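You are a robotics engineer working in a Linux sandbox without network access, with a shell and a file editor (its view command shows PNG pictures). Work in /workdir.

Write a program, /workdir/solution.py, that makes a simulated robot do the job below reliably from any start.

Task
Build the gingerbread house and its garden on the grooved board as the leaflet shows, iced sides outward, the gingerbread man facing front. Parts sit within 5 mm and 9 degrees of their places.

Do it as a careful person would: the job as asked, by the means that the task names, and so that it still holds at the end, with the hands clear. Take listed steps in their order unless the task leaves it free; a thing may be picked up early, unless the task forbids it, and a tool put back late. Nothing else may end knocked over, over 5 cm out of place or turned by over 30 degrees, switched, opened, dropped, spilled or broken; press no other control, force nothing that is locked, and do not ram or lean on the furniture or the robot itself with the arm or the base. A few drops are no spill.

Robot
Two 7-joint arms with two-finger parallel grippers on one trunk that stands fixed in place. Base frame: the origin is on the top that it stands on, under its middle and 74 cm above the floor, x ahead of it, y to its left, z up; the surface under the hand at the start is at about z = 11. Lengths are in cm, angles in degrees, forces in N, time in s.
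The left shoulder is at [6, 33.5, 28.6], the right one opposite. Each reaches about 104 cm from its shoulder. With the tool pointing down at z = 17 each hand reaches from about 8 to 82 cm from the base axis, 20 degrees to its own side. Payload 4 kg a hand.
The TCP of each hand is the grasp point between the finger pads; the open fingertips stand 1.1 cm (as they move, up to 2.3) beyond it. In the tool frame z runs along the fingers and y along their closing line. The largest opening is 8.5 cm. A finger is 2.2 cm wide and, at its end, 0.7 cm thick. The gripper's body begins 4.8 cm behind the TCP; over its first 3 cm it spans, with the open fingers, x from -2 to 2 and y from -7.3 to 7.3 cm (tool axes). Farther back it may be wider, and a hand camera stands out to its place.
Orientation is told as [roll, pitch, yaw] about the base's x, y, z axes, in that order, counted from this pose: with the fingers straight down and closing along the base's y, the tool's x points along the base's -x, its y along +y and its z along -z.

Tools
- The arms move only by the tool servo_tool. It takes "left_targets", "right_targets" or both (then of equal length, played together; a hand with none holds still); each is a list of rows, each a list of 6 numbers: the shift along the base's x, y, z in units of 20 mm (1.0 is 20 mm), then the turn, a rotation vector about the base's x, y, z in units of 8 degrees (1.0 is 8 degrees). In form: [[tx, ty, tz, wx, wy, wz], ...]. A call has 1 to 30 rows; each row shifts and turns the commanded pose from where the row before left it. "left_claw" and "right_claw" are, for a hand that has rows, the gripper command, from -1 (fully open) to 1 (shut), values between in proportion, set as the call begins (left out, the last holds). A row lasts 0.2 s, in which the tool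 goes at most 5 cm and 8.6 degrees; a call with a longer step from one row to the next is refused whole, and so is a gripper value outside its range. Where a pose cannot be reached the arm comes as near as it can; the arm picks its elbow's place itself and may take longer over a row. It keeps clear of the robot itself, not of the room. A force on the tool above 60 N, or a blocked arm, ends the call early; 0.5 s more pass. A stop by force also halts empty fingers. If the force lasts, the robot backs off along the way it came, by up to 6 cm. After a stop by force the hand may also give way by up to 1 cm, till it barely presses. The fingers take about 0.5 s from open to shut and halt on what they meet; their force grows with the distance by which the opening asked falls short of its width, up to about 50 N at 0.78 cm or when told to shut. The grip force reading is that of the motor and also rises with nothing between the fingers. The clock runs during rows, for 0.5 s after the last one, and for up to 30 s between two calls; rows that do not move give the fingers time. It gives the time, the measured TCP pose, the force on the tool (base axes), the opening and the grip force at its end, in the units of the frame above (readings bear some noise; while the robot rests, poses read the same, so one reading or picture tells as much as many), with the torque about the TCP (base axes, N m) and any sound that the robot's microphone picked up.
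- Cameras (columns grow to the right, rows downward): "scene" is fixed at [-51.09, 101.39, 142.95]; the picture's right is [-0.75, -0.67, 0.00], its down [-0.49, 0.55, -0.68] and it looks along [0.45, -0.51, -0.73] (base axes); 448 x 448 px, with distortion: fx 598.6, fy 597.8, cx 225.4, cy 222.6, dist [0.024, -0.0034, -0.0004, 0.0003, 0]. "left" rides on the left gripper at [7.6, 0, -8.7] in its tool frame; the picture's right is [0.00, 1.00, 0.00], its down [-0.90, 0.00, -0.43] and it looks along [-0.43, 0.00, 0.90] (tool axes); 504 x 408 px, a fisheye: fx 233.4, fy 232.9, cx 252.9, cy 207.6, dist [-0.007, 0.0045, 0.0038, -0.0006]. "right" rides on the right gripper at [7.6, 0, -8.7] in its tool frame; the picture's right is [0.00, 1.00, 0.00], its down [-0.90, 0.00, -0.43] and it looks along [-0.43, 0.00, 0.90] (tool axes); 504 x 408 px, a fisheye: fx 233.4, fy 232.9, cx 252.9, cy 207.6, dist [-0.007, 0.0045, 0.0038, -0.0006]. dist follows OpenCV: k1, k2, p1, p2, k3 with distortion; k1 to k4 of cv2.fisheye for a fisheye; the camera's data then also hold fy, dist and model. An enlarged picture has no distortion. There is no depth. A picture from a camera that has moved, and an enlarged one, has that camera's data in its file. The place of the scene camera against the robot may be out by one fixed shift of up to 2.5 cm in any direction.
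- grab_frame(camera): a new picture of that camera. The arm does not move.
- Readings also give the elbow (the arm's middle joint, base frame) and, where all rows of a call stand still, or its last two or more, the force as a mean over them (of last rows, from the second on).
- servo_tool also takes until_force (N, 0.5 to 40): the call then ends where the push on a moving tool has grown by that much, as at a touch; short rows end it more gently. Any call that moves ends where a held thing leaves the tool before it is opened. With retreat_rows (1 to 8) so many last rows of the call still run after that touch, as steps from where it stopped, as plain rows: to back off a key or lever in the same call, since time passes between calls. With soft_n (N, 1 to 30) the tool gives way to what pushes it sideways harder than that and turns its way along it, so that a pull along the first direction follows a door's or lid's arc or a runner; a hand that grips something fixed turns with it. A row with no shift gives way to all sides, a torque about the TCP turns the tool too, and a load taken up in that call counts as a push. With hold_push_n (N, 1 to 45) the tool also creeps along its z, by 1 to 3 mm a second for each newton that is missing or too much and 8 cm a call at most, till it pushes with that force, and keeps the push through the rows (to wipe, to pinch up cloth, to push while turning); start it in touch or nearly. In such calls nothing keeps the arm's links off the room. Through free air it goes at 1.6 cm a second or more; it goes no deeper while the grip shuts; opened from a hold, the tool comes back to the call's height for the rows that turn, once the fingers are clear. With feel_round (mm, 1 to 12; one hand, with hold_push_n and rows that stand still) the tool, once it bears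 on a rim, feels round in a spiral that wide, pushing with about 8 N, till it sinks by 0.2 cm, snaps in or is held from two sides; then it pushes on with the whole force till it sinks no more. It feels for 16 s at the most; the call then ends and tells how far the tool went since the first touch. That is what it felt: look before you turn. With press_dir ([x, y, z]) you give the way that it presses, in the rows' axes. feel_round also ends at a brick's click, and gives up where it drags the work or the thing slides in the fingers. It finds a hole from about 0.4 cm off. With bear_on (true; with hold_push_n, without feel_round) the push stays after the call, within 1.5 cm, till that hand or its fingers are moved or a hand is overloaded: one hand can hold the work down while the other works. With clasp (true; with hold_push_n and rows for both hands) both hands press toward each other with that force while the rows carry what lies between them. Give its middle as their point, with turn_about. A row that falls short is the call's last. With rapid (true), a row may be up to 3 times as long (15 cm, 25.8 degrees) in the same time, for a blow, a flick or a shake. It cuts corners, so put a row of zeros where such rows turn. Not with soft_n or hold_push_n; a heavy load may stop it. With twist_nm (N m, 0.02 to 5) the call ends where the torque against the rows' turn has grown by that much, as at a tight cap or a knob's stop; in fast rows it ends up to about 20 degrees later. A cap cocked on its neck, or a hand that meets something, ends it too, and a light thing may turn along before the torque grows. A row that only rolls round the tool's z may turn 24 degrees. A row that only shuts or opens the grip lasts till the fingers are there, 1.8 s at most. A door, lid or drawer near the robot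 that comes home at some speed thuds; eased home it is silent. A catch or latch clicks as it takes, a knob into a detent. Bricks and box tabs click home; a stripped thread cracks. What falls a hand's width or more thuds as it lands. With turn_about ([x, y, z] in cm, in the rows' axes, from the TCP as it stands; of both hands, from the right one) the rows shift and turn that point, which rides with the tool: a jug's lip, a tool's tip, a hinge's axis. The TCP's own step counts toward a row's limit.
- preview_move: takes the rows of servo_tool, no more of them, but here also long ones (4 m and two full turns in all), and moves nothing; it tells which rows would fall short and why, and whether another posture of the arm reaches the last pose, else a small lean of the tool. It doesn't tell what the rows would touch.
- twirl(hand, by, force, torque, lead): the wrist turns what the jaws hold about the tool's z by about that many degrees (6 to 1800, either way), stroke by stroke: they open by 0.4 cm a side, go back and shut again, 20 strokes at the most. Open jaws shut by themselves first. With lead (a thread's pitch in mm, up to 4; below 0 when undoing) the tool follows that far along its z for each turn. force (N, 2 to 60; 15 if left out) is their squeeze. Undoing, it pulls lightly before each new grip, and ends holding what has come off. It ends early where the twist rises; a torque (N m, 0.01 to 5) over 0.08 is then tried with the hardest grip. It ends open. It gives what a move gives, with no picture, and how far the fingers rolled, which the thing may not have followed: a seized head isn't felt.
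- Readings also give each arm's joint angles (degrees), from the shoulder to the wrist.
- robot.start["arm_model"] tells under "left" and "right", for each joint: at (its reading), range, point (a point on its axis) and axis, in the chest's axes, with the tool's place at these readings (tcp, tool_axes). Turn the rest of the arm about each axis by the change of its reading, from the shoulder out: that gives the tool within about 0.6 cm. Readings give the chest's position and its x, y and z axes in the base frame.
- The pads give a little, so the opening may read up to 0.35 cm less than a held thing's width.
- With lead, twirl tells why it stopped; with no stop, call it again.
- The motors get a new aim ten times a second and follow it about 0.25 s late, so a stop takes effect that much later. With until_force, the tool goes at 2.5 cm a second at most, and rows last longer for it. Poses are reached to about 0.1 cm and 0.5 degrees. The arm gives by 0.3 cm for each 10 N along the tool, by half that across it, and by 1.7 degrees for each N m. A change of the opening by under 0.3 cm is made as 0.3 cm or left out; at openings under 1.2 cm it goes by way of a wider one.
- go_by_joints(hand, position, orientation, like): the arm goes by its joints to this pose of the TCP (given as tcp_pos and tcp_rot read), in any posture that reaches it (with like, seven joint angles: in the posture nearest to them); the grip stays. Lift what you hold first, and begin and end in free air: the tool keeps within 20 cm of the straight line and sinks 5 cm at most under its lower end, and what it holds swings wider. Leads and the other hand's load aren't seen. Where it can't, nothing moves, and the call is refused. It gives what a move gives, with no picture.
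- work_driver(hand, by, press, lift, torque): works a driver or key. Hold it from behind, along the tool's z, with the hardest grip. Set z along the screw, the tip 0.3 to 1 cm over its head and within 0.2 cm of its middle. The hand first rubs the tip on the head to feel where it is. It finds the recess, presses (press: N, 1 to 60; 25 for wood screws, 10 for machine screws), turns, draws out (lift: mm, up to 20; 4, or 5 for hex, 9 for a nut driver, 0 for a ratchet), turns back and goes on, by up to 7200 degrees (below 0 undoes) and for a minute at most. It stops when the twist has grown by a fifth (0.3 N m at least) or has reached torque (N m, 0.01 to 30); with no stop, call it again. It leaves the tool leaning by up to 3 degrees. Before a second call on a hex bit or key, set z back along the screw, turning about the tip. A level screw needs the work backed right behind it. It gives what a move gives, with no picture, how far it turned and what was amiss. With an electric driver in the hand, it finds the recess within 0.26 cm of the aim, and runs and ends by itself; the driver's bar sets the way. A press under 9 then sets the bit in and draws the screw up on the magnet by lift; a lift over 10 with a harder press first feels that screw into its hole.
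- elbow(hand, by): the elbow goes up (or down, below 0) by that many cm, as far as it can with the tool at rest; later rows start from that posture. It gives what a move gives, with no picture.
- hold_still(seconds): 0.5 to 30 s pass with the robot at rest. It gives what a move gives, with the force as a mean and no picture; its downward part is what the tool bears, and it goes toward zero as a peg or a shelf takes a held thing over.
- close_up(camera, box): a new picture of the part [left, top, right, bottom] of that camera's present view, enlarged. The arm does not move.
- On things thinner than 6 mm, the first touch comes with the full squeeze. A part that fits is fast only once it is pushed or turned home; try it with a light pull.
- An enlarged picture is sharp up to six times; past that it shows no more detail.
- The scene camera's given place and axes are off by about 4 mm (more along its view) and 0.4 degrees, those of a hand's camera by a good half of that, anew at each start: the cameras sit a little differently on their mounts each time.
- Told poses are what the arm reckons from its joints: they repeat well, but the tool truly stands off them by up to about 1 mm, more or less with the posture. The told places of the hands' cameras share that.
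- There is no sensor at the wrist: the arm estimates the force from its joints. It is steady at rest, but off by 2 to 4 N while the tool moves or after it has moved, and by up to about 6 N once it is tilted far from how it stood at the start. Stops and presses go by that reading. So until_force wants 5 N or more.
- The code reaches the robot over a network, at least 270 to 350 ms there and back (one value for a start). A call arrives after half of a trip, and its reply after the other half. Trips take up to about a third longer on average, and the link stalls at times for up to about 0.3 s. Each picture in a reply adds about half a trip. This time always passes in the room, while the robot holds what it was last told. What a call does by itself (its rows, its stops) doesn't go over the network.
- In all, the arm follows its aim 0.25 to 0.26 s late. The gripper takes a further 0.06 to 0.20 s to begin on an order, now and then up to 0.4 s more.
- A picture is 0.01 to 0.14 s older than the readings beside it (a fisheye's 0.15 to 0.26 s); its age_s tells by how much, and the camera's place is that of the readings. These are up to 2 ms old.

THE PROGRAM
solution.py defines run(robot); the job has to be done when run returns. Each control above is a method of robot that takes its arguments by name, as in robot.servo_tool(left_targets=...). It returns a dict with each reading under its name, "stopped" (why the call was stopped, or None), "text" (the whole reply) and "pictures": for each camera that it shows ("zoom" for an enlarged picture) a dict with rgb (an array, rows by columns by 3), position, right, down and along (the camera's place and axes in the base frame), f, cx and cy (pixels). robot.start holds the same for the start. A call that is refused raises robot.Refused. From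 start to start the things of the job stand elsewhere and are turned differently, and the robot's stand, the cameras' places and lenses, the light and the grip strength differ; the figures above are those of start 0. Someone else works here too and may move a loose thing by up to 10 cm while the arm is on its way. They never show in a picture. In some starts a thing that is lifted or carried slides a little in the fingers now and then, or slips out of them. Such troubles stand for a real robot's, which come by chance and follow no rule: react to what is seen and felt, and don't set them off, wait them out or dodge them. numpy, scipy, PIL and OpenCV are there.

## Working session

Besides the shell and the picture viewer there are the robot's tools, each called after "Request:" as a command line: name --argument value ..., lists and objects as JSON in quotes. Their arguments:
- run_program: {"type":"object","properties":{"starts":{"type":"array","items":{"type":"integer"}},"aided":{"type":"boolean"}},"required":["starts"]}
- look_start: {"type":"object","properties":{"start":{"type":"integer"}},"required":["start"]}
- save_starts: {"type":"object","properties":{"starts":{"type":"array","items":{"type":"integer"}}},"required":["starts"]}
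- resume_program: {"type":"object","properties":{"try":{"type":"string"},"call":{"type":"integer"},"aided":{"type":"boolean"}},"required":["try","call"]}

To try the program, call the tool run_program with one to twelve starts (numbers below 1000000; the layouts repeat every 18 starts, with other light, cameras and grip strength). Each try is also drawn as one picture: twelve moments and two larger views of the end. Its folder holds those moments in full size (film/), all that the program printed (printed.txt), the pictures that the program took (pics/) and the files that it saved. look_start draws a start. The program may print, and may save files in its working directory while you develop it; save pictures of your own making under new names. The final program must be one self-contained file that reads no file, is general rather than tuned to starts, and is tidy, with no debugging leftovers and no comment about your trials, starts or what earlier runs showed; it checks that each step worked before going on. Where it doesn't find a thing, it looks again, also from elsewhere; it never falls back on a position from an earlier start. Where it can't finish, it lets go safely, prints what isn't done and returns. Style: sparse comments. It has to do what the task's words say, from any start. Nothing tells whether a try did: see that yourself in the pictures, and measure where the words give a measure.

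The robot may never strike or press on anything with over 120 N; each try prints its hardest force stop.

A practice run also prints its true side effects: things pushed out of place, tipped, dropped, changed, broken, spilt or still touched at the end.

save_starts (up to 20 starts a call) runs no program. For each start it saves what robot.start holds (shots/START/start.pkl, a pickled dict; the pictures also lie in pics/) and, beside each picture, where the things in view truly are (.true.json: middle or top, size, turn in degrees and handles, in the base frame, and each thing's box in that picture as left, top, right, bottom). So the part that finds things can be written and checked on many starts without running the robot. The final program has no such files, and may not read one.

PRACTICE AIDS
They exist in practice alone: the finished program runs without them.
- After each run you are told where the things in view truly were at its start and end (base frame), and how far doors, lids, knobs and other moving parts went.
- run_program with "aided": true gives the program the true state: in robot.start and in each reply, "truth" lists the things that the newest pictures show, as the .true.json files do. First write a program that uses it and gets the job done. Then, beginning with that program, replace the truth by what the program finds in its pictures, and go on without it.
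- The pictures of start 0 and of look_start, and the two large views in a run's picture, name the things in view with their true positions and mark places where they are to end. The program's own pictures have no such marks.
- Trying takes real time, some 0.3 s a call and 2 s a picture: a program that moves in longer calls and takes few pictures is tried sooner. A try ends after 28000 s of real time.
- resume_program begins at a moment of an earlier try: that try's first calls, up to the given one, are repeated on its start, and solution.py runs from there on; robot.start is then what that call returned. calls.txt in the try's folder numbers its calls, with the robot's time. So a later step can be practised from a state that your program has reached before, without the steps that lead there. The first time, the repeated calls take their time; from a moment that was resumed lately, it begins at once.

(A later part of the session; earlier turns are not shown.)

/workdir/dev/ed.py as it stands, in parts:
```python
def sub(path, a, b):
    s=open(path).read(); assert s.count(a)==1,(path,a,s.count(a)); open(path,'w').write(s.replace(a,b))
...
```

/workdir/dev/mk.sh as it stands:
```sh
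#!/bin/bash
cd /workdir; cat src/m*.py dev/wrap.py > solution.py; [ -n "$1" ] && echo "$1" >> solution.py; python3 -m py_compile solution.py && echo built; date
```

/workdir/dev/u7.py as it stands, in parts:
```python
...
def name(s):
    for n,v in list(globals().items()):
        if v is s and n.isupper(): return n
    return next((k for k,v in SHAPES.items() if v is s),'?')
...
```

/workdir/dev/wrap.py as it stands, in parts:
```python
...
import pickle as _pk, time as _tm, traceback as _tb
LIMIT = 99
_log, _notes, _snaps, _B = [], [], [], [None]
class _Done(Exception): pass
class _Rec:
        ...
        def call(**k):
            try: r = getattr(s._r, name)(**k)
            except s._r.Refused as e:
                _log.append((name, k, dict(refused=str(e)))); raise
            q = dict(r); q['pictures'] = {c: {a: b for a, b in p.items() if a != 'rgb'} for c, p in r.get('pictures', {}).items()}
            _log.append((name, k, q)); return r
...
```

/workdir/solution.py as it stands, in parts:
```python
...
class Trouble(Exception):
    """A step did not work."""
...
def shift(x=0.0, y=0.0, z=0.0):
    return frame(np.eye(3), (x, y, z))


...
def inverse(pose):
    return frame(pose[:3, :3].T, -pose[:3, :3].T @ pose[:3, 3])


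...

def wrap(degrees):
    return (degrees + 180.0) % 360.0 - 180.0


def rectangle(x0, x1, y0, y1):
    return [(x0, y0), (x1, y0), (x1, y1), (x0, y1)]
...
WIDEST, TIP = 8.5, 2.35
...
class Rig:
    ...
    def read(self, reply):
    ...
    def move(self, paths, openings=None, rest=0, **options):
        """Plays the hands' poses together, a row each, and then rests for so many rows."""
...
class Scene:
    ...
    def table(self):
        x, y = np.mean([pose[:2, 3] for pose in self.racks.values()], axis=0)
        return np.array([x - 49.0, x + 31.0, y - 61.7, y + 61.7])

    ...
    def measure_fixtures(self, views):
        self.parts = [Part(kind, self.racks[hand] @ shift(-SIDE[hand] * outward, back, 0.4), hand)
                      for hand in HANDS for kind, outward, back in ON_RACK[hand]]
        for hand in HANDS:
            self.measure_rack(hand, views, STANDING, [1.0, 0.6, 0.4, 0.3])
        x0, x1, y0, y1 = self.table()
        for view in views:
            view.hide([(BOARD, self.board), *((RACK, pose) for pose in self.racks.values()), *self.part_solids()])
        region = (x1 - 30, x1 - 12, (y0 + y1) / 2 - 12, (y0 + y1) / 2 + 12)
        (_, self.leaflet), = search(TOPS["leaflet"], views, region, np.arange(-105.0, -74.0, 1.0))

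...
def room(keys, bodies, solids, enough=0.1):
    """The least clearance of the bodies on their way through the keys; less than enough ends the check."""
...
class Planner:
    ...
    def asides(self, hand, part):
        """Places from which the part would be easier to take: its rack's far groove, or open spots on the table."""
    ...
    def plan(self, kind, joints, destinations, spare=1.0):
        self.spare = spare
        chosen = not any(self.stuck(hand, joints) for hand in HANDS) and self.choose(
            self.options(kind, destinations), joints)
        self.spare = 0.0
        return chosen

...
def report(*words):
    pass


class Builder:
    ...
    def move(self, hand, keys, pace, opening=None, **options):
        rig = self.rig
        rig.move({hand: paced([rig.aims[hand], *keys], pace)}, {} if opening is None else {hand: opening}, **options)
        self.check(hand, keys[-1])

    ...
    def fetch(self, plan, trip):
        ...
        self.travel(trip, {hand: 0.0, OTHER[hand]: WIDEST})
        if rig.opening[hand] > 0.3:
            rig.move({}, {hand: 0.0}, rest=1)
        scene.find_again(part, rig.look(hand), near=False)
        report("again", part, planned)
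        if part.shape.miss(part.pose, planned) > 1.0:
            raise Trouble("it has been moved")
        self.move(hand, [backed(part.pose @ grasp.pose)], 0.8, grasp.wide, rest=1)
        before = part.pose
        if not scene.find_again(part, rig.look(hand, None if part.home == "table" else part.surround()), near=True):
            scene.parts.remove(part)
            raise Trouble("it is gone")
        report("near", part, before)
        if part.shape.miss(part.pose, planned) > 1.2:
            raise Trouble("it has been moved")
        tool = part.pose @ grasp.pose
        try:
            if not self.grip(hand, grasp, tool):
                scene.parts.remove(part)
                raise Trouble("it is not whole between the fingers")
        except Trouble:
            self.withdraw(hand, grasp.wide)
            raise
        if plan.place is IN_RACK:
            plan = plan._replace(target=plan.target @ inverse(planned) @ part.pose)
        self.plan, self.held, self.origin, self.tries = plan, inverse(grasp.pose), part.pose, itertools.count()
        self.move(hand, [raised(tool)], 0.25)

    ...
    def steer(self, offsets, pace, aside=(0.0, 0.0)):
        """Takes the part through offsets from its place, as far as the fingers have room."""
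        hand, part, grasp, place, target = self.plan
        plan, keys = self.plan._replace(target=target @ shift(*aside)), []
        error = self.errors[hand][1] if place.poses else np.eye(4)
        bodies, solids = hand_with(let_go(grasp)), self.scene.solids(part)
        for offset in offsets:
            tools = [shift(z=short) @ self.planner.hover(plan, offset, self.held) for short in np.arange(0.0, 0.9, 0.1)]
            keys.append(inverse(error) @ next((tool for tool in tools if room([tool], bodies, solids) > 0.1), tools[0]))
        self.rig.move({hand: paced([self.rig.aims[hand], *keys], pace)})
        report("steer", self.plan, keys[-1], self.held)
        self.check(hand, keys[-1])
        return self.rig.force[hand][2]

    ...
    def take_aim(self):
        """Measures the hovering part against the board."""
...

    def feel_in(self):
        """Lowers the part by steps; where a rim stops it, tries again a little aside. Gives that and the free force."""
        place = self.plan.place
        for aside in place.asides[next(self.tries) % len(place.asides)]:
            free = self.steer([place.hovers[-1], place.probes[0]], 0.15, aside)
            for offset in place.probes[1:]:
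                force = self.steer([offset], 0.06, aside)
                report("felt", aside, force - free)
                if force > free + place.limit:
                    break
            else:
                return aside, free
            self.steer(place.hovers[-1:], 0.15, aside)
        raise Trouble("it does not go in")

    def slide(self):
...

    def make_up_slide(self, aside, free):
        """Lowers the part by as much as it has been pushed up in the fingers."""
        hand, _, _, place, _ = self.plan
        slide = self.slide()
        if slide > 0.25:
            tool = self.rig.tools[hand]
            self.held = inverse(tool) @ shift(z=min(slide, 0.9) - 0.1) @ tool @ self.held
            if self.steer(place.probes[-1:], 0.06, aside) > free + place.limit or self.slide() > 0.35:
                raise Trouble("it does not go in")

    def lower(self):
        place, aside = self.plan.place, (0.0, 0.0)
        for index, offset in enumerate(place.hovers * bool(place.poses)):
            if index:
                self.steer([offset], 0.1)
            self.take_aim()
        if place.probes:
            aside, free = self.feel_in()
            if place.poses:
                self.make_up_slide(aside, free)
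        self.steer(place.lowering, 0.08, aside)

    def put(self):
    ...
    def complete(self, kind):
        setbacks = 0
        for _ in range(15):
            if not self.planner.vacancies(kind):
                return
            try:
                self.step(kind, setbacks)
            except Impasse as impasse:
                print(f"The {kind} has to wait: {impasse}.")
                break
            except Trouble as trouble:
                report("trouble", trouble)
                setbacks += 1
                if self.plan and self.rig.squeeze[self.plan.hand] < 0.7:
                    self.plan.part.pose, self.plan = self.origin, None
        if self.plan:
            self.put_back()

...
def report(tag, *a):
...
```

```bash
cd /workdir; cat src/m5_plan.py
```

```text
# ---------------------------------------------------------------- planning

Grasp = namedtuple("Grasp", "pose width ask wide play cost")
Place = namedtuple("Place", "poses hovers probes lowering asides limit", defaults=[(), 2.3])
Route = namedtuple("Route", "poses over trail")
Plan = namedtuple("Plan", "hand part grasp place target")

FACE_GRIPS = {
    "wall": [(0.0, 6.4, 0.0), (0.0, 7.0, 0.4), (1.0, 7.0, 1.0), (1.8, 7.0, 1.8), (3.0, 6.4, 4.0)],
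    "plain gable": [(0.0, 10.7, 0.0)],
    "doorway gable": [(0.0, 10.7, 0.0)],
    "door": [(0.0, 4.0, 0.0), (0.0, 4.5, 0.3), (0.4, 4.6, 0.8)],
    "lower tree": [(0.0, 6.6, 0.0), (0.0, 7.1, 0.3)],
    "upper tree": [(0.0, 8.15, 0.0)],
    "fence": [(0.0, 3.1, 0.0), (0.0, 3.5, 0.3), (1.44, 3.4, 1.0), (2.6, 3.4, 2.0)],
}
ROUGH = 20.0
RIM = TOP - SEAT
ASIDES = [[(0.0, 0.0), (0.0, 0.0), (0.0, 0.16), (0.0, -0.16)],
          [(0.0, 0.0), (0.18, 0.0), (-0.18, 0.0), (0.0, 0.3), (0.0, -0.3)],
          [(0.18, 0.16), (-0.18, -0.16), (0.18, -0.16), (-0.18, 0.16)]]


@cache
def grasps(kind):
    """Ways to hold a part: the tool's pose in the part's frame, the openings, and how the part can shift.

    The openings asked for squeeze with about 4 N. A ROUGH grasp only serves to set a part aside.
    """
    found = []

    def add(x, z, beyond, yaws, leans, width, ask, tilts, cost=0.0):
        play = np.array([0.4, 0.08, 0.4, tilts[0], 4.0, tilts[1]])
        for yaw, lean in itertools.product(yaws, sorted({sign * lean for lean in leans for sign in (-1, 1)})):
            pose = hand_at((x, 0.0, z), yaw, lean) @ shift(z=beyond + drawn_back(width) - TIP)
            found.append(Grasp(pose, width, ask, min(width + 1.3, WIDEST), play, cost + (lean / 22) ** 2))

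    for offset, z, cost in FACE_GRIPS.get(kind, []):
        for x in sorted({-offset, offset}):
            add(x, z, 1.35, (0, 180), (0, 8, 15, 22, 30, 37, 45), THICK, 0.66, (0.15, 0.15), cost)
    if kind == "fence":
        add(0.0, 2.9, 0.7, (90, 270), (0, 15, 30, 37, 45), 7.2, 7.125, (0.5, 1.0), ROUGH)
    elif kind == "man":
        add(0.0, 6.1, 0.6, (90, 270), (0, 15, 30), 2.0, 1.93, (1.5, 0.5))
    elif kind == "post":
        add(0.0, 5.1, 0.85, range(0, 360, 30), (0, 15, 30, 40), 1.68, 1.525, (3.0, 3.0))
    elif kind == "chimney":
        add(0.0, 3.9, 1.1, (0, 180), (0, 15, 30, 45), 2.8, 2.72, (1.5, 0.5))
        add(0.0, 3.9, 1.1, (90, 270), (0, 15, 30, 45), 4.0, 3.94, (1.5, 0.5), 0.5)
        add(0.0, 3.6, 0.3, (0, 180), (34, 38, 45, 55), 2.8, 2.72, (1.5, 0.5), ROUGH)
        add(0.0, 3.6, 0.3, (90, 270), (34, 38, 45, 55), 4.0, 3.94, (1.5, 0.5), ROUGH)
    elif kind == "roof":
        for lean, beyond in ((0, 0.58), (12, 0.45), (20, 0.33), (27, 0.24)):
            for yaw in range(0, 360, 15):
                add(0.0, 1.55, beyond, [yaw], [lean], 2.12, 2.02, (1.0, 1.5), abs(np.cos(np.radians(yaw))))
    return found


def groove(u, v, yaws):
    """A place that a part is lowered into from a hover. Offsets from it are poses in the board's axes.

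    The first probe ends in free air and the others past a rim, which would raise the force by more than the limit.
    The asides are tried in groups; between two groups the part is measured anew.
    """
    hover, *probes, seated = (shift(z=RIM + z) for z in (0.65, 0.25, -0.35, -0.6, -0.85, -1.1))
    return Place([shift(u, v, SEAT) @ turn("z", yaw) for yaw in yaws], [hover], probes, [seated], ASIDES)


def from_ahead(place):
    """The part comes down ahead of those behind it, so that it does not land on them, and then moves up to them."""
    return place._replace(hovers=[shift(y=-0.35) @ place.hovers[0], *place.hovers])


def against_back(place):
    """Once it is deep in its groove, the part is slid back as far as it goes, which leaves room in front."""
    return place._replace(lowering=[shift(y=0.13) @ offset for offset in (place.probes[-1], *place.lowering)])


def corner_first(place, side, tilt, slide, past):
    """A long foot tips over a rim unfelt, so one corner goes in first and is kept against the groove's end.

    A rim turns such a part in the fingers, so it is measured anew after each miss.
    """
    steps = [(0.35, 0.55, tilt), (0.35, -0.12, tilt), (-slide, -0.12, tilt), (-2 * slide, -0.5, -past),
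             (-2 * slide, -0.85, -past), (0.0, -1.05, 0.0)]
    return place._replace(probes=[shift(side * u, 0.0, RIM + z) @ turn("y", -side * angle) for u, z, angle in steps],
                          asides=[[(0.0, y)] for y in (0.0, 0.0, 0.13, -0.13)], limit=3.5)


def crossing(side):
    poses = [shift(side * 10.6, -4.8, SEAT + 1.3) @ turn("z", yaw) for yaw in (-90, 90)]
    return Place(poses, [shift(z=7.0)], [shift(z=z) for z in (3.9, 3.15, 2.6, 2.2)], [shift(z=0.15)], ASIDES)


def slope(side):
    pose = shift(side * 3.49, 4.5, SEAT + 9.62) @ turn("y", side * 39.85)
    up, out = -side * pose[:3, 0], pose[:3, 2]
    return Place([pose, pose @ turn("z", 180)], [shift(*0.5 * up + 1.2 * out)], [],
                 [shift(*0.45 * up + 0.05 * out), shift(*0.05 * up)])


PLACES = {
    "plain gable": [corner_first(groove(0.0, 10.14, [180]), 1, 3.3, 0.25, 2.6)],
    "wall": [against_back(from_ahead(groove(side * 5.15, 4.5, [side * 90]))) for side in (-1, 1)],
    "doorway gable": [corner_first(from_ahead(groove(0.0, -1.14, [0])), 1, 3.3, 0.25, 2.6)],
    "door": [groove(-2.2, -3.39, [-90, 90])],
    "roof": [slope(-1), slope(1)],
    "chimney": [Place([shift(0.0, 7.5, SEAT + 12.0) @ turn("z", yaw) for yaw in (0, 180)],
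                      [shift(z=1.05)], [], [shift(z=0.1)])],
    "lower tree": [groove(side * 10.6, -4.8, [0, 180]) for side in (-1, 1)],
    "upper tree": [crossing(-1), crossing(1)],
    "man": [groove(4.2, -6.0, [0])],
    "fence": [corner_first(groove(side * 8.5, -10.8, [0, 180]), side, 5.0, 0.15, 4.5) for side in (-1, 1)],
    "post": [groove(side * 2.7, -10.8, range(0, 360, 30)) for side in (-1, 1)],
}
IN_RACK = groove(0.0, 0.0, [])
ON_TABLE = Place([], [shift(z=1.0)], [], [shift(z=0.05)])
ELBOW_ROOM = Shape([rod(10.0, 0.0, 5.0)])


def ready(hand):
    return hand_at((42.0, SIDE[hand] * 19.0, 38.0), 180)


def backed(tool):
    return tool @ shift(z=-4.5)


def raised(tool):
    return shift(z=2.5) @ tool


def let_go(grasp):
    return round(min(grasp.width + 0.9, WIDEST), 1)


def hand_with(opening, part=None, held=None):
    """The solids of a hand and of the part that it holds, in the tool frame."""
    return [(gripper(opening), np.eye(4))] + ([(part.shape, held)] if part else [])


def room(keys, bodies, solids, enough=0.1):
    """The least clearance of the bodies on their way through the keys; less than enough ends the check."""
    least = 2.0
    for tool, (shape, pose) in itertools.product(keys[:1] + (paced(keys, 0.3) if keys[1:] else []), bodies):
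        least = min(least, carry(tool @ pose, shape.corners)[:, 2].min(), clearance(shape, tool @ pose, solids))
        if least < enough:
            break
    return least


def after(joints, trip):
    return joints | {hand: route.trail[-1] for move in trip for hand, route in move.items()}


class Planner:
    """Chooses hand, grasp and place for a part, and finds clear routes for the hands.

    spare widens all margins while a plan is chosen, so that it still holds when things turn out a little otherwise.
    """

    def __init__(self, arms, scene):
        self.arms, self.scene = arms, scene
        self.failures, self.spare = Counter(), 0.0

    # ---- poses

    def station(self):
        """Where a held part is shown to the other hand's camera."""
        return carry(self.scene.board, (0.0, -6.5, 22.5))

    def shown(self, part, held):
        tool = hand_at((0.0, 0.0, 0.0), 180)
        return shift(*(self.station() - carry(tool @ held, part.shape.middle))) @ tool

    def overhead(self, behind=0.0):
        return hand_at(carry(self.scene.board, (0.0, behind - 3.0, 25.0)), 180)

    def lookouts(self, hand):
        """Poses from which the hand's camera overlooks its side of the table."""
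        side, rack = SIDE[hand], self.scene.racks[hand][:3, 3]
        return [hand_at(rack + [-7.0, side * 2.0, 32.0], side * 90), hand_at(rack + [-7.0, 0.0, 30.0], side * 270, 12),
                ready(hand), hand_at((40.0, side * 40.0, 32.0), 180 + side * 30, 15),
                hand_at((28.0, side * 12.0, 32.0), side * 40, 15)]

    def rests(self, hand):
        """Where the free hand can watch from, best first, and then where it only keeps out of the way."""
        station, side, poses = self.station(), SIDE[hand], []
        best = np.degrees(np.arccos(np.clip((28.0 - station[0]) / 29.0, 0.0, 0.5)))
        for bearing, distance, height in ((best, 29, 13.5), (best, 38, 18), (40, 34, 24), (best + 20, 36, 20)):
            tool = hand_at((0.0, 0.0, 0.0), side * bearing + 180, 35 - (height - 13.5))
            eye = station + carry(turn("z", side * bearing), (distance, 0.0, height))
            poses.append(shift(*(eye - (tool @ MOUNT)[:3, 3])) @ tool)
        for bearing, distance in ((15, 36), (45, 28), (75, 26), (110, 26)):
            place = carry(shift(*self.arms[hand].shoulder) @ turn("z", side * bearing), (distance, 0.0, 14.0))
            poses.append(hand_at(place, side * bearing + 180))
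        return [tool for tool in poses
                if self.strain(hand, tool) < np.inf and room([tool], hand_with(WIDEST), self.scene.solids()) > 1.5]

    def hover(self, plan, offset, held):
        """The tool's pose that holds the part at an offset from its place."""
        anchor = frame(self.scene.board[:3, :3], plan.target[:3, 3])
        return anchor @ offset @ inverse(anchor) @ plan.target @ inverse(held)

    def way_down(self, plan, held):
        place = plan.place
        keys = [self.hover(plan, offset, held) for offset in place.hovers + place.probes[:-1] + place.lowering]
        return [raised(keys[0]), *keys]

    # ---- routes

    def apart(self, trails):
        """Whether the arms keep clear of each other as they run through their postures together."""
        for step in range(max(map(len, trails.values()))):
            left, right = (self.arms[hand].balls(trails[hand][:step + 1][-1]) for hand in HANDS)
            gaps = np.linalg.norm(left[:, None] - right, axis=2) - BALL_RADII - BALL_RADII[:, None]
            if gaps.min() < 0.5 + self.spare:
                return False
        return True

    def links_clear(self, hand, trail):
        """Whether the arm stays over the table and off the mast."""
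        y0, y1 = self.scene.table()[2:]
        x, y, _ = np.concatenate([self.arms[hand].balls(joints)[4:] for joints in trail[::2]]).T
        return min(y.min() - y0 - 3.0, y1 + 11.0 - y.max(), np.hypot(x, y).min() - 8.0) > self.spare

    def follow(self, hand, joints, poses):
        return self.arms[hand].follow(joints, poses, 1.0 + 2.5 * self.spare)

    def strain(self, hand, tool):
        """A cost for the posture that reaches a pose; infinite if none does."""
        arm = self.arms[hand]
        joints = arm.posture(tool)
        slack = arm.slack(joints)
        if slack < 1.0 + 2.0 * self.spare or abs(joints[0]) > 135.0:
            return np.inf
        return max(0.0, 15.0 - slack) / 8 + max(0.0, 60.0 - joints[3]) / 15 + (abs(joints[6]) + abs(joints[4])) / 200

    def escapes(self, hand, tool, bodies, solids, ceiling):
        """Poses above the ceiling that lie in a clear straight line from the tool's."""
        rise = ceiling - min(carry(tool @ pose, shape.corners)[:, 2].min() for shape, pose in bodies)
        if rise <= 0.0:
            return [tool]
        margin = min(0.5 + 0.3 * self.spare, room([tool], bodies, solids, -np.inf) - 0.2 + 0.1 * self.spare)
        ways = [(0.0, 0.0), *[tool[:2, 2] / tool[2, 2]] * int(-0.99 < tool[2, 2] < -0.4),
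                *circle(0.6, corners=8), *circle(1.3, corners=8)]
        ends = (shift(x * rise, y * rise, rise) @ tool for x, y in ways)
        return list(itertools.islice((end for end in ends if self.strain(hand, end) < np.inf
                                      and room([tool, end], bodies, solids, margin) >= margin), 4))

    def route(self, hand, joints, lead, goals, bodies, without=None):
        """A way through the lead poses, over the top of things and down through the goals, or None.

        Route.over counts the poses before the way down. The part given as without isn't in the way.
        """
        arm, solids = self.arms[hand], self.scene.solids(without)
        lead = [arm.forward(joints)[0], *lead]
        if len(lead + goals) == 2 and close(lead[0], goals[0], 1.0):
            return Route([], 0, [joints])
        opening, closing = (paced(keys, 0.35) if keys[1:] else [] for keys in (lead, goals))
        tops = [carry(part.pose, part.shape.corners)[:, 2].max() for part in self.scene.parts if part.place]
        for ceiling in (max([13.0, *tops]) + 2.0, 22.0, 29.0):
            firsts, lasts = (self.escapes(hand, tool, bodies, solids, ceiling) for tool in (lead[-1], goals[0]))
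            for first in firsts * bool(lasts):
                rise = self.follow(hand, joints, opening + paced([lead[-1], first]))
                for last in lasts * bool(rise):
                    sweep = arm.sweep(rise[-1], last)
                    poses = opening + paced([lead[-1], first, *sweep])
                    descent = paced([last, goals[0]], 0.8) * (last is not goals[0]) + closing
                    trail = self.follow(hand, joints, poses + descent)
                    if trail and self.links_clear(hand, trail) and all(
                            room([tool], bodies, solids) > 0.45 + 0.25 * self.spare for tool in paced([first, *sweep])):
                        return Route(poses + descent, len(poses), trail)
        return None

    def trip(self, joints, hand, route, onward=()):
        """Moves that take a hand along its route, and the other one clear of the postures that follow; or None.

        A move holds the routes that the hands run together.
        """
        other, ahead = OTHER[hand], [route.trail[-1], *onward]
        for rest in self.rests(other):
            way = self.apart({hand: ahead, other: [self.arms[other].posture(rest)]}) and self.route(
                other, joints[other], [], [rest], hand_with(WIDEST))
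            if way and self.apart({hand: ahead, other: way.trail[-1:]}):
                own, others = {hand: route}, {other: way}
                for trip in ([own | others], [others, own], [own, others]):
                    if all(self.apart({each: move[each].trail if each in move else [after(joints, trip[:index])[each]]
                                       for each in HANDS}) for index, move in enumerate(trip)):
                        return trip
        return None

    def stuck(self, hand, joints):
        return not any(self.route(hand, joints[hand], [], [rest], hand_with(WIDEST)) for rest in self.rests(hand)[::-1])

    def going(self, hand, joints, goal, bodies, without):
        route = self.route(hand, joints[hand], [], [goal], bodies, without)
        return route and self.trip(joints, hand, route)

    def fetching(self, plan, joints):
        """The trip to above the part, and the postures at the station with it (or just above its home); or None."""
        hand, part, grasp = plan[:3]
        tool, held = part.pose @ grasp.pose, inverse(grasp.pose)
        there = self.route(hand, joints[hand], [], [backed(tool), tool], hand_with(grasp.wide), part)
        goal = self.shown(part, held) if plan.place.poses else raised(tool)
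        back = there and self.route(hand, there.trail[-1], [raised(tool)][:len(plan.place.poses)], [goal],
                                    hand_with(grasp.width, part, held), part)
        above = back and Route(there.poses[:there.over], there.over, there.trail[:there.over + 1])
        trip = above and self.trip(joints, hand, above, there.trail[there.over:] + back.trail)
        return trip and (trip, after(joints, trip) | {hand: back.trail[-1]})

    def bringing(self, plan, joints, held):
        """The trip that brings the held part to the first hover over its place, or None."""
        hand, part, grasp = plan[:3]
        keys = self.way_down(plan, held)
        route = self.route(hand, joints[hand], [], keys[:2], hand_with(grasp.width, part, held), part)
        onward = route and self.follow(hand, route.trail[-1], paced([*keys[1:], backed(keys[-1])]))
        return onward and self.trip(joints, hand, route, onward)

    # ---- choosing

    def vacancies(self, kind):
        return [place for place in PLACES[kind] if all(part.place is not place for part in self.scene.parts)]

    def destinations(self, hand, part):
        """The part's free places on the board, as (cost, place, pose)."""
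        return [((part.kind != "post") * 0.3 * rank, place, self.scene.board @ pose)
                for place in self.vacancies(part.kind) for rank, pose in enumerate(place.poses)]

    def asides(self, hand, part):
        """Places from which the part would be easier to take: its rack's far groove, or open spots on the table."""
        scene, solids = self.scene, self.scene.solids(part)
        if part.home in HANDS:
            target = scene.racks[part.home] @ shift(z=0.4)
            free = clearance(part.shape, target, scene.part_solids()) > 1.0
            return [(0.0, IN_RACK, target)] * int(free)
        x0, x1, y0, y1 = scene.table() + [8, -8, 8, -8]
        spots = sorted((abs(np.hypot(*(self.arms[hand].shoulder[:2] - (x, y))) - 42.0) / 5, x, y)
                       for x in np.arange(max(x0, 10.0), x1, 4.0) for y in np.arange(y0, y1, 4.0))
        spots = itertools.islice((spot for spot in spots if clearance(ELBOW_ROOM, shift(*spot[1:]), solids) > 0), 4)
        return [(cost, ON_TABLE, shift(x, y) @ turn("z", heading(part.pose) + yaw))
                for cost, x, y in spots for yaw in range(0, 360, 45)] * (part.kind in LOOSE)

    def options(self, kind, destinations):
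        """Plans for a part of that kind that the arms reach, with their costs."""
        for hand, part in itertools.product(HANDS, self.scene.waiting(kind)):
            def cost(pose, grasp):
                across = SIDE[hand] * carry(inverse(self.scene.board), pose[:3, 3])[0]
                return np.clip(across / 5, 0.0, 3.0) + self.strain(hand, pose @ grasp.pose)

            ends = destinations(hand, part)
            for grasp in grasps(kind):
                first = grasp.cost + cost(part.pose, grasp) + 3.0 * self.failures[hand, id(part), id(grasp)]
                for extra, place, target in ends * int(first < np.inf):
                    total = first + extra + cost(target, grasp)
                    if total < np.inf and not (place.poses and grasp.cost >= ROUGH):
                        yield total, Plan(hand, part, grasp, place, target)

    def pick_room(self, plan):
        tool, solids = plan.part.pose @ plan.grasp.pose, self.scene.solids(plan.part)
        return min(room([tool, backed(tool)], hand_with(plan.grasp.wide), solids),
                   room([tool, raised(tool)], hand_with(plan.grasp.width), solids))

    def put_room(self, plan):
        keys, solids = self.way_down(plan, inverse(plan.grasp.pose)), self.scene.solids(plan.part)
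        return min(room([keys[-1], backed(keys[-1])], hand_with(let_go(plan.grasp)), solids),
                   room(keys[::-1], hand_with(plan.grasp.width), solids))

    def in_sight(self, plan):
        """Whether the hand's camera has a free view of the part at its place."""
        eye = (plan.target @ plan.grasp.pose @ MOUNT)[:3, 3]
        ray = np.linspace(eye, carry(plan.target, plan.part.shape.middle), 50)[:-8]
        return all(shape.gap(carry(inverse(pose), ray)) > 0.0 for shape, pose in self.scene.part_solids(plan.part))

    def choose(self, options, joints):
        """The easiest plan with room to spare, else with less, and its first trip; None if there is none."""
        options, known = sorted(options, key=lambda option: option[0]), {}

        def once(key, work, *arguments):
            if (work, key) not in known:
                known[work, key] = work(*arguments)
            return known[work, key]

        for margin, surcharge in ((0.5, 2.5), (0.3, 5.0), (0.12, 9.0), (0.12, np.inf)):
            for cost, plan in options:
                pick = plan.hand, id(plan.part), id(plan.grasp)
                put = *pick, id(plan.target)
                if cost > options[0][0] + surcharge:
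                    break
                if surcharge < np.inf and not once(put, self.in_sight, plan):
                    continue
                if once(pick, self.pick_room, plan) >= margin and once(put, self.put_room, plan) >= margin:
                    fetch = once(pick, self.fetching, plan, joints)
                    if fetch and once(put, self.bringing, plan, fetch[1], inverse(plan.grasp.pose)):
                        return plan, fetch[0]
        return None

    def plan(self, kind, joints, destinations, spare=1.0):
        self.spare = spare
        chosen = not any(self.stuck(hand, joints) for hand in HANDS) and self.choose(
            self.options(kind, destinations), joints)
        self.spare = 0.0
        return chosen

    def warily(self, work, *arguments):
        """The work's result with wide margins, or else with narrow ones."""
        self.spare = 1.0
        result = work(*arguments)
        self.spare = 0.0
        return result or work(*arguments)
```

```bash
cd /workdir/dev; cat ed.py; python3 - <<'EOF'
from ed import *
sub(J, '''    def feel_in(self):
        """Lowers the part by steps; where a rim stops it, tries again a little aside. Gives that and the free force."""
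        place = self.plan.place
        for aside in place.asides[next(self.tries) % len(place.asides)]:
            free = self.steer([place.hovers[-1], place.probes[0]], 0.15, aside)
            for offset in place.probes[1:]:
                force = self.steer([offset], 0.06, aside)
                report("felt", aside, force - free)
                if force > free + place.limit:
                    break
            else:
                return aside, free
            self.steer(place.hovers[-1:], 0.15, aside)
        raise Trouble("it does not go in")
''', '''    def feel_in(self):
        """Lowers the part by steps; where a rim stops it, tries again a little aside. Gives the aside that worked."""
        place = self.plan.place
        for misses, aside in enumerate(place.asides[next(self.tries) % len(place.asides)]):
            limit = self.steer([place.hovers[-1], place.probes[0]], 0.15, aside) + place.limit
            if all(self.steer([offset], 0.06, aside) < limit for offset in place.probes[1:]):
                slide = self.slide() if place.poses else 0.0
                if slide < 0.25 or (misses and self.make_up(slide, aside, limit)):
                    return aside
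                break
            report("miss", aside)
            self.steer(place.hovers[-1:], 0.15, aside)
        raise Trouble("it does not go in")
''')
sub(J, '''    def make_up_slide(self, aside, free):
        """Lowers the part by as much as it has been pushed up in the fingers."""
        hand, _, _, place, _ = self.plan
        slide = self.slide()
        if slide > 0.25:
            tool = self.rig.tools[hand]
            self.held = inverse(tool) @ shift(z=min(slide, 0.9) - 0.1) @ tool @ self.held
            if self.steer(place.probes[-1:], 0.06, aside) > free + place.limit or self.slide() > 0.35:
                raise Trouble("it does not go in")
''', '''    def make_up(self, slide, aside, limit):
        """Lowers the part by as much as it has slid up in the fingers; tells whether it went down freely."""
        tool = self.rig.tools[self.plan.hand]
        self.held = inverse(tool) @ shift(z=min(slide, 0.9) - 0.1) @ tool @ self.held
        return self.steer(self.plan.place.probes[-1:], 0.06, aside) < limit and self.slide() < 0.35
''')
sub(J, '''        place, aside = self.plan.place, (0.0, 0.0)
        for index, offset in enumerate(place.hovers * bool(place.poses)):
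            if index:
                self.steer([offset], 0.1)
            self.take_aim()
        if place.probes:
            aside, free = self.feel_in()
            if place.poses:
                self.make_up_slide(aside, free)
        self.steer(place.lowering, 0.08, aside)
''', '''        place = self.plan.place
        for index, offset in enumerate(place.hovers * bool(place.poses)):
            if index:
                self.steer([offset], 0.1)
            self.take_aim()
        self.steer(place.lowering, 0.08, self.feel_in() if place.probes else (0.0, 0.0))
''')
sub(J, '''        """Takes the part through offsets from its place, as far as the fingers have room."""''',
 '''        """Takes the part through offsets from its place, as far as the fingers have room. Gives the upward force."""''')
EOF
cat > /workdir/dev/clean.py <<'EOF'
import ast, glob, re
text = ''.join(open(f).read() for f in sorted(glob.glob('/workdir/src/m*.py')))
drop = set()
for node in ast.walk(ast.parse(text)):
    if isinstance(node, ast.Expr) and isinstance(node.value, ast.Call) and getattr(node.value.func, 'id', '') == 'report':
        drop |= set(range(node.lineno, node.end_lineno + 1))
    if isinstance(node, ast.FunctionDef) and node.name == 'report':
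        drop |= set(range(node.lineno, node.end_lineno + 3))
text = ''.join(l for i, l in enumerate(text.splitlines(True), 1) if i not in drop)
for old, new in [("        before = part.pose\n", ""), ("except Trouble as trouble:\n                setbacks", "except Trouble:\n                setbacks")]:
    assert text.count(old) == 1, old
    text = text.replace(old, new)
assert 'report' not in text
open('/workdir/solution.py', 'w').write(text)
compile(text, 'solution.py', 'exec')
tree = ast.parse(text)
names = [n.id for n in ast.walk(tree) if isinstance(n, ast.Name) and isinstance(n.ctx, ast.Load)] + [n.attr for n in ast.walk(tree) if isinstance(n, ast.Attribute) and isinstance(n.ctx, ast.Load)]
for n in ast.walk(tree):
    if isinstance(n, (ast.FunctionDef, ast.ClassDef)) and n.name not in names and not n.name.startswith('__'): print('unused def', n.name)
    if isinstance(n, ast.Name) and isinstance(n.ctx, ast.Store) and n.id not in names and n.id != '_': print('unused name', n.id)
    if isinstance(n, ast.Attribute) and isinstance(n.ctx, ast.Store) and n.attr not in names: print('unused attr', n.attr)
    if isinstance(n, ast.alias) and n.name not in names: print('unused import', n.name)
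    if isinstance(n, ast.FunctionDef):
        loads = {x.id for x in ast.walk(n) if isinstance(x, ast.Name) and isinstance(x.ctx, ast.Load)}
        for x in ast.walk(n):
            if isinstance(x, ast.Name) and isinstance(x.ctx, ast.Store) and x.id not in loads and x.id != '_': print('unused local', n.name, x.id)
            if isinstance(x, ast.arg) and x.arg not in loads and x.arg != 'self': print('unused arg', n.name, x.arg)
print(len(text.splitlines()), 'lines; longest', max(map(len, text.splitlines())))
EOF
cd /workdir; python3 dev/clean.py; grep -n "options" solution.py | head -30
```

```text
def sub(path, a, b):
    s=open(path).read(); assert s.count(a)==1,(path,a,s.count(a)); open(path,'w').write(s.replace(a,b))
G,S,V,A,C,P,J=('/workdir/src/'+n for n in('m0_geom.py','m1_shapes.py','m2_vision.py','m3_arm.py','m4_scene.py','m5_plan.py','m6_job.py'))
unused def wrap
unused def run
unused import numpy
unused arg outline eye
unused local measure_fixtures x0
unused arg destinations hand
1734 lines; longest 120
715:    def move(self, paths, openings=None, rest=0, **options):
724:        options.update({f"{hand}_claw": float(1 - 2 * min(gap, WIDEST) / WIDEST) for hand, gap in openings.items()})
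727:                      **options)
728:            options = {key: value for key, value in options.items() if not key.endswith("claw")}
1243:    def options(self, kind, destinations):
1274:    def choose(self, options, joints):
1276:        options, known = sorted(options, key=lambda option: option[0]), {}
1284:            for cost, plan in options:
1287:                if cost > options[0][0] + surcharge:
1300:            self.options(kind, destinations), joints)
1329:    def move(self, hand, keys, pace, opening=None, **options):
1331:        rig.move({hand: paced([rig.aims[hand], *keys], pace)}, {} if opening is None else {hand: opening}, **options)
```

```bash
cd /workdir; grep -n "until_force\|soft_n\|hold_push\|rapid\|wrap(" src/*.py; cd dev; python3 - <<'EOF'
from ed import *
sub(G, '''def wrap(degrees):
    return (degrees + 180.0) % 360.0 - 180.0


''', '')
sub('/workdir/dev/wrap.py', "LIMIT = 99\n", "LIMIT = 99\ndef wrap(degrees): return (degrees + 180.0) % 360.0 - 180.0\n")
sub(A, "def move(self, paths, openings=None, rest=0, **options):", "def move(self, paths, openings=None, rest=0):")
sub(A, '''        options.update({f"{hand}_claw": float(1 - 2 * min(gap, WIDEST) / WIDEST) for hand, gap in openings.items()})
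        for chunk in np.array_split(np.arange(count), -(-count // 30)):
            self.call("servo_tool", **{f"{hand}_targets": rows[hand][chunk].round(5).tolist() for hand in rows},
                      **options)
            options = {key: value for key, value in options.items() if not key.endswith("claw")}
''', '''        claws = {f"{hand}_claw": float(1 - 2 * min(gap, WIDEST) / WIDEST) for hand, gap in openings.items()}
        for chunk in np.array_split(np.arange(count), -(-count // 30)):
            targets = {f"{hand}_targets": rows[hand][chunk].round(5).tolist() for hand in rows}
            self.call("servo_tool", **targets, **claws)
            claws = {}
''')
sub(J, "def move(self, hand, keys, pace, opening=None, **options):", "def move(self, hand, keys, pace, opening=None, rest=0):")
sub(J, "{} if opening is None else {hand: opening}, **options)", "{} if opening is None else {hand: opening}, rest)")
sub(C, "        x0, x1, y0, y1 = self.table()\n        for view in views:", "        _, x1, y0, y1 = self.table()\n        for view in views:")
EOF
cd /workdir; python3 dev/clean.py; grep -n "self.move(" solution.py; sed -n '/^# -* the job/,/def get_ready/p' solution.py | head -30
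```

```text
src/m0_geom.py:102:def wrap(degrees):
unused def run
unused import numpy
unused arg outline eye
unused arg destinations hand
1730 lines; longest 120
1487:        self.move(hand, [backed(part.pose @ grasp.pose)], 0.8, grasp.wide, rest=1)
1504:        self.move(hand, [raised(tool)], 0.25)
1517:            self.move(hand, [backed(tool), tool], 0.3)
# ---------------------------------------------------------------- the job

RESTS_ON = {"roof": ("plain gable", "doorway gable", "wall"), "chimney": ("roof",), "upper tree": ("lower tree",)}


class Builder:
    """plan is that of the part in the fingers, if there is one, and held is that part's pose in the tool frame."""

    def __init__(self, robot):
        self.rig = Rig(robot)
        self.scene = Scene(self.rig.arms)
        self.planner = Planner(self.rig.arms, self.scene)
        self.errors = {}
        self.plan = self.held = self.origin = self.tries = None

    # ---- moving

    def move(self, hand, keys, pace, opening=None, rest=0):
        rig = self.rig
        rig.move({hand: paced([rig.aims[hand], *keys], pace)}, {} if opening is None else {hand: opening}, rest)
        self.check(hand, keys[-1])

    def check(self, hand, goal):
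        if self.rig.stopped or not self.rig.at(hand, goal):
            raise Trouble(self.rig.stopped or "the hand fell short")

    def travel(self, trip, openings=None):
        if not trip:
            raise Trouble("there is no clear way")
        for move in trip:
```

```bash
cd /workdir; cp solution.py dev/clean027.py; mkdir -p dev/old027; cp src/*.py dev/old027/
df -h /workdir | tail -1; du -sh runs
```

```text
/dev/vda        252G  2.4G   79G   3% /
493M	runs
```

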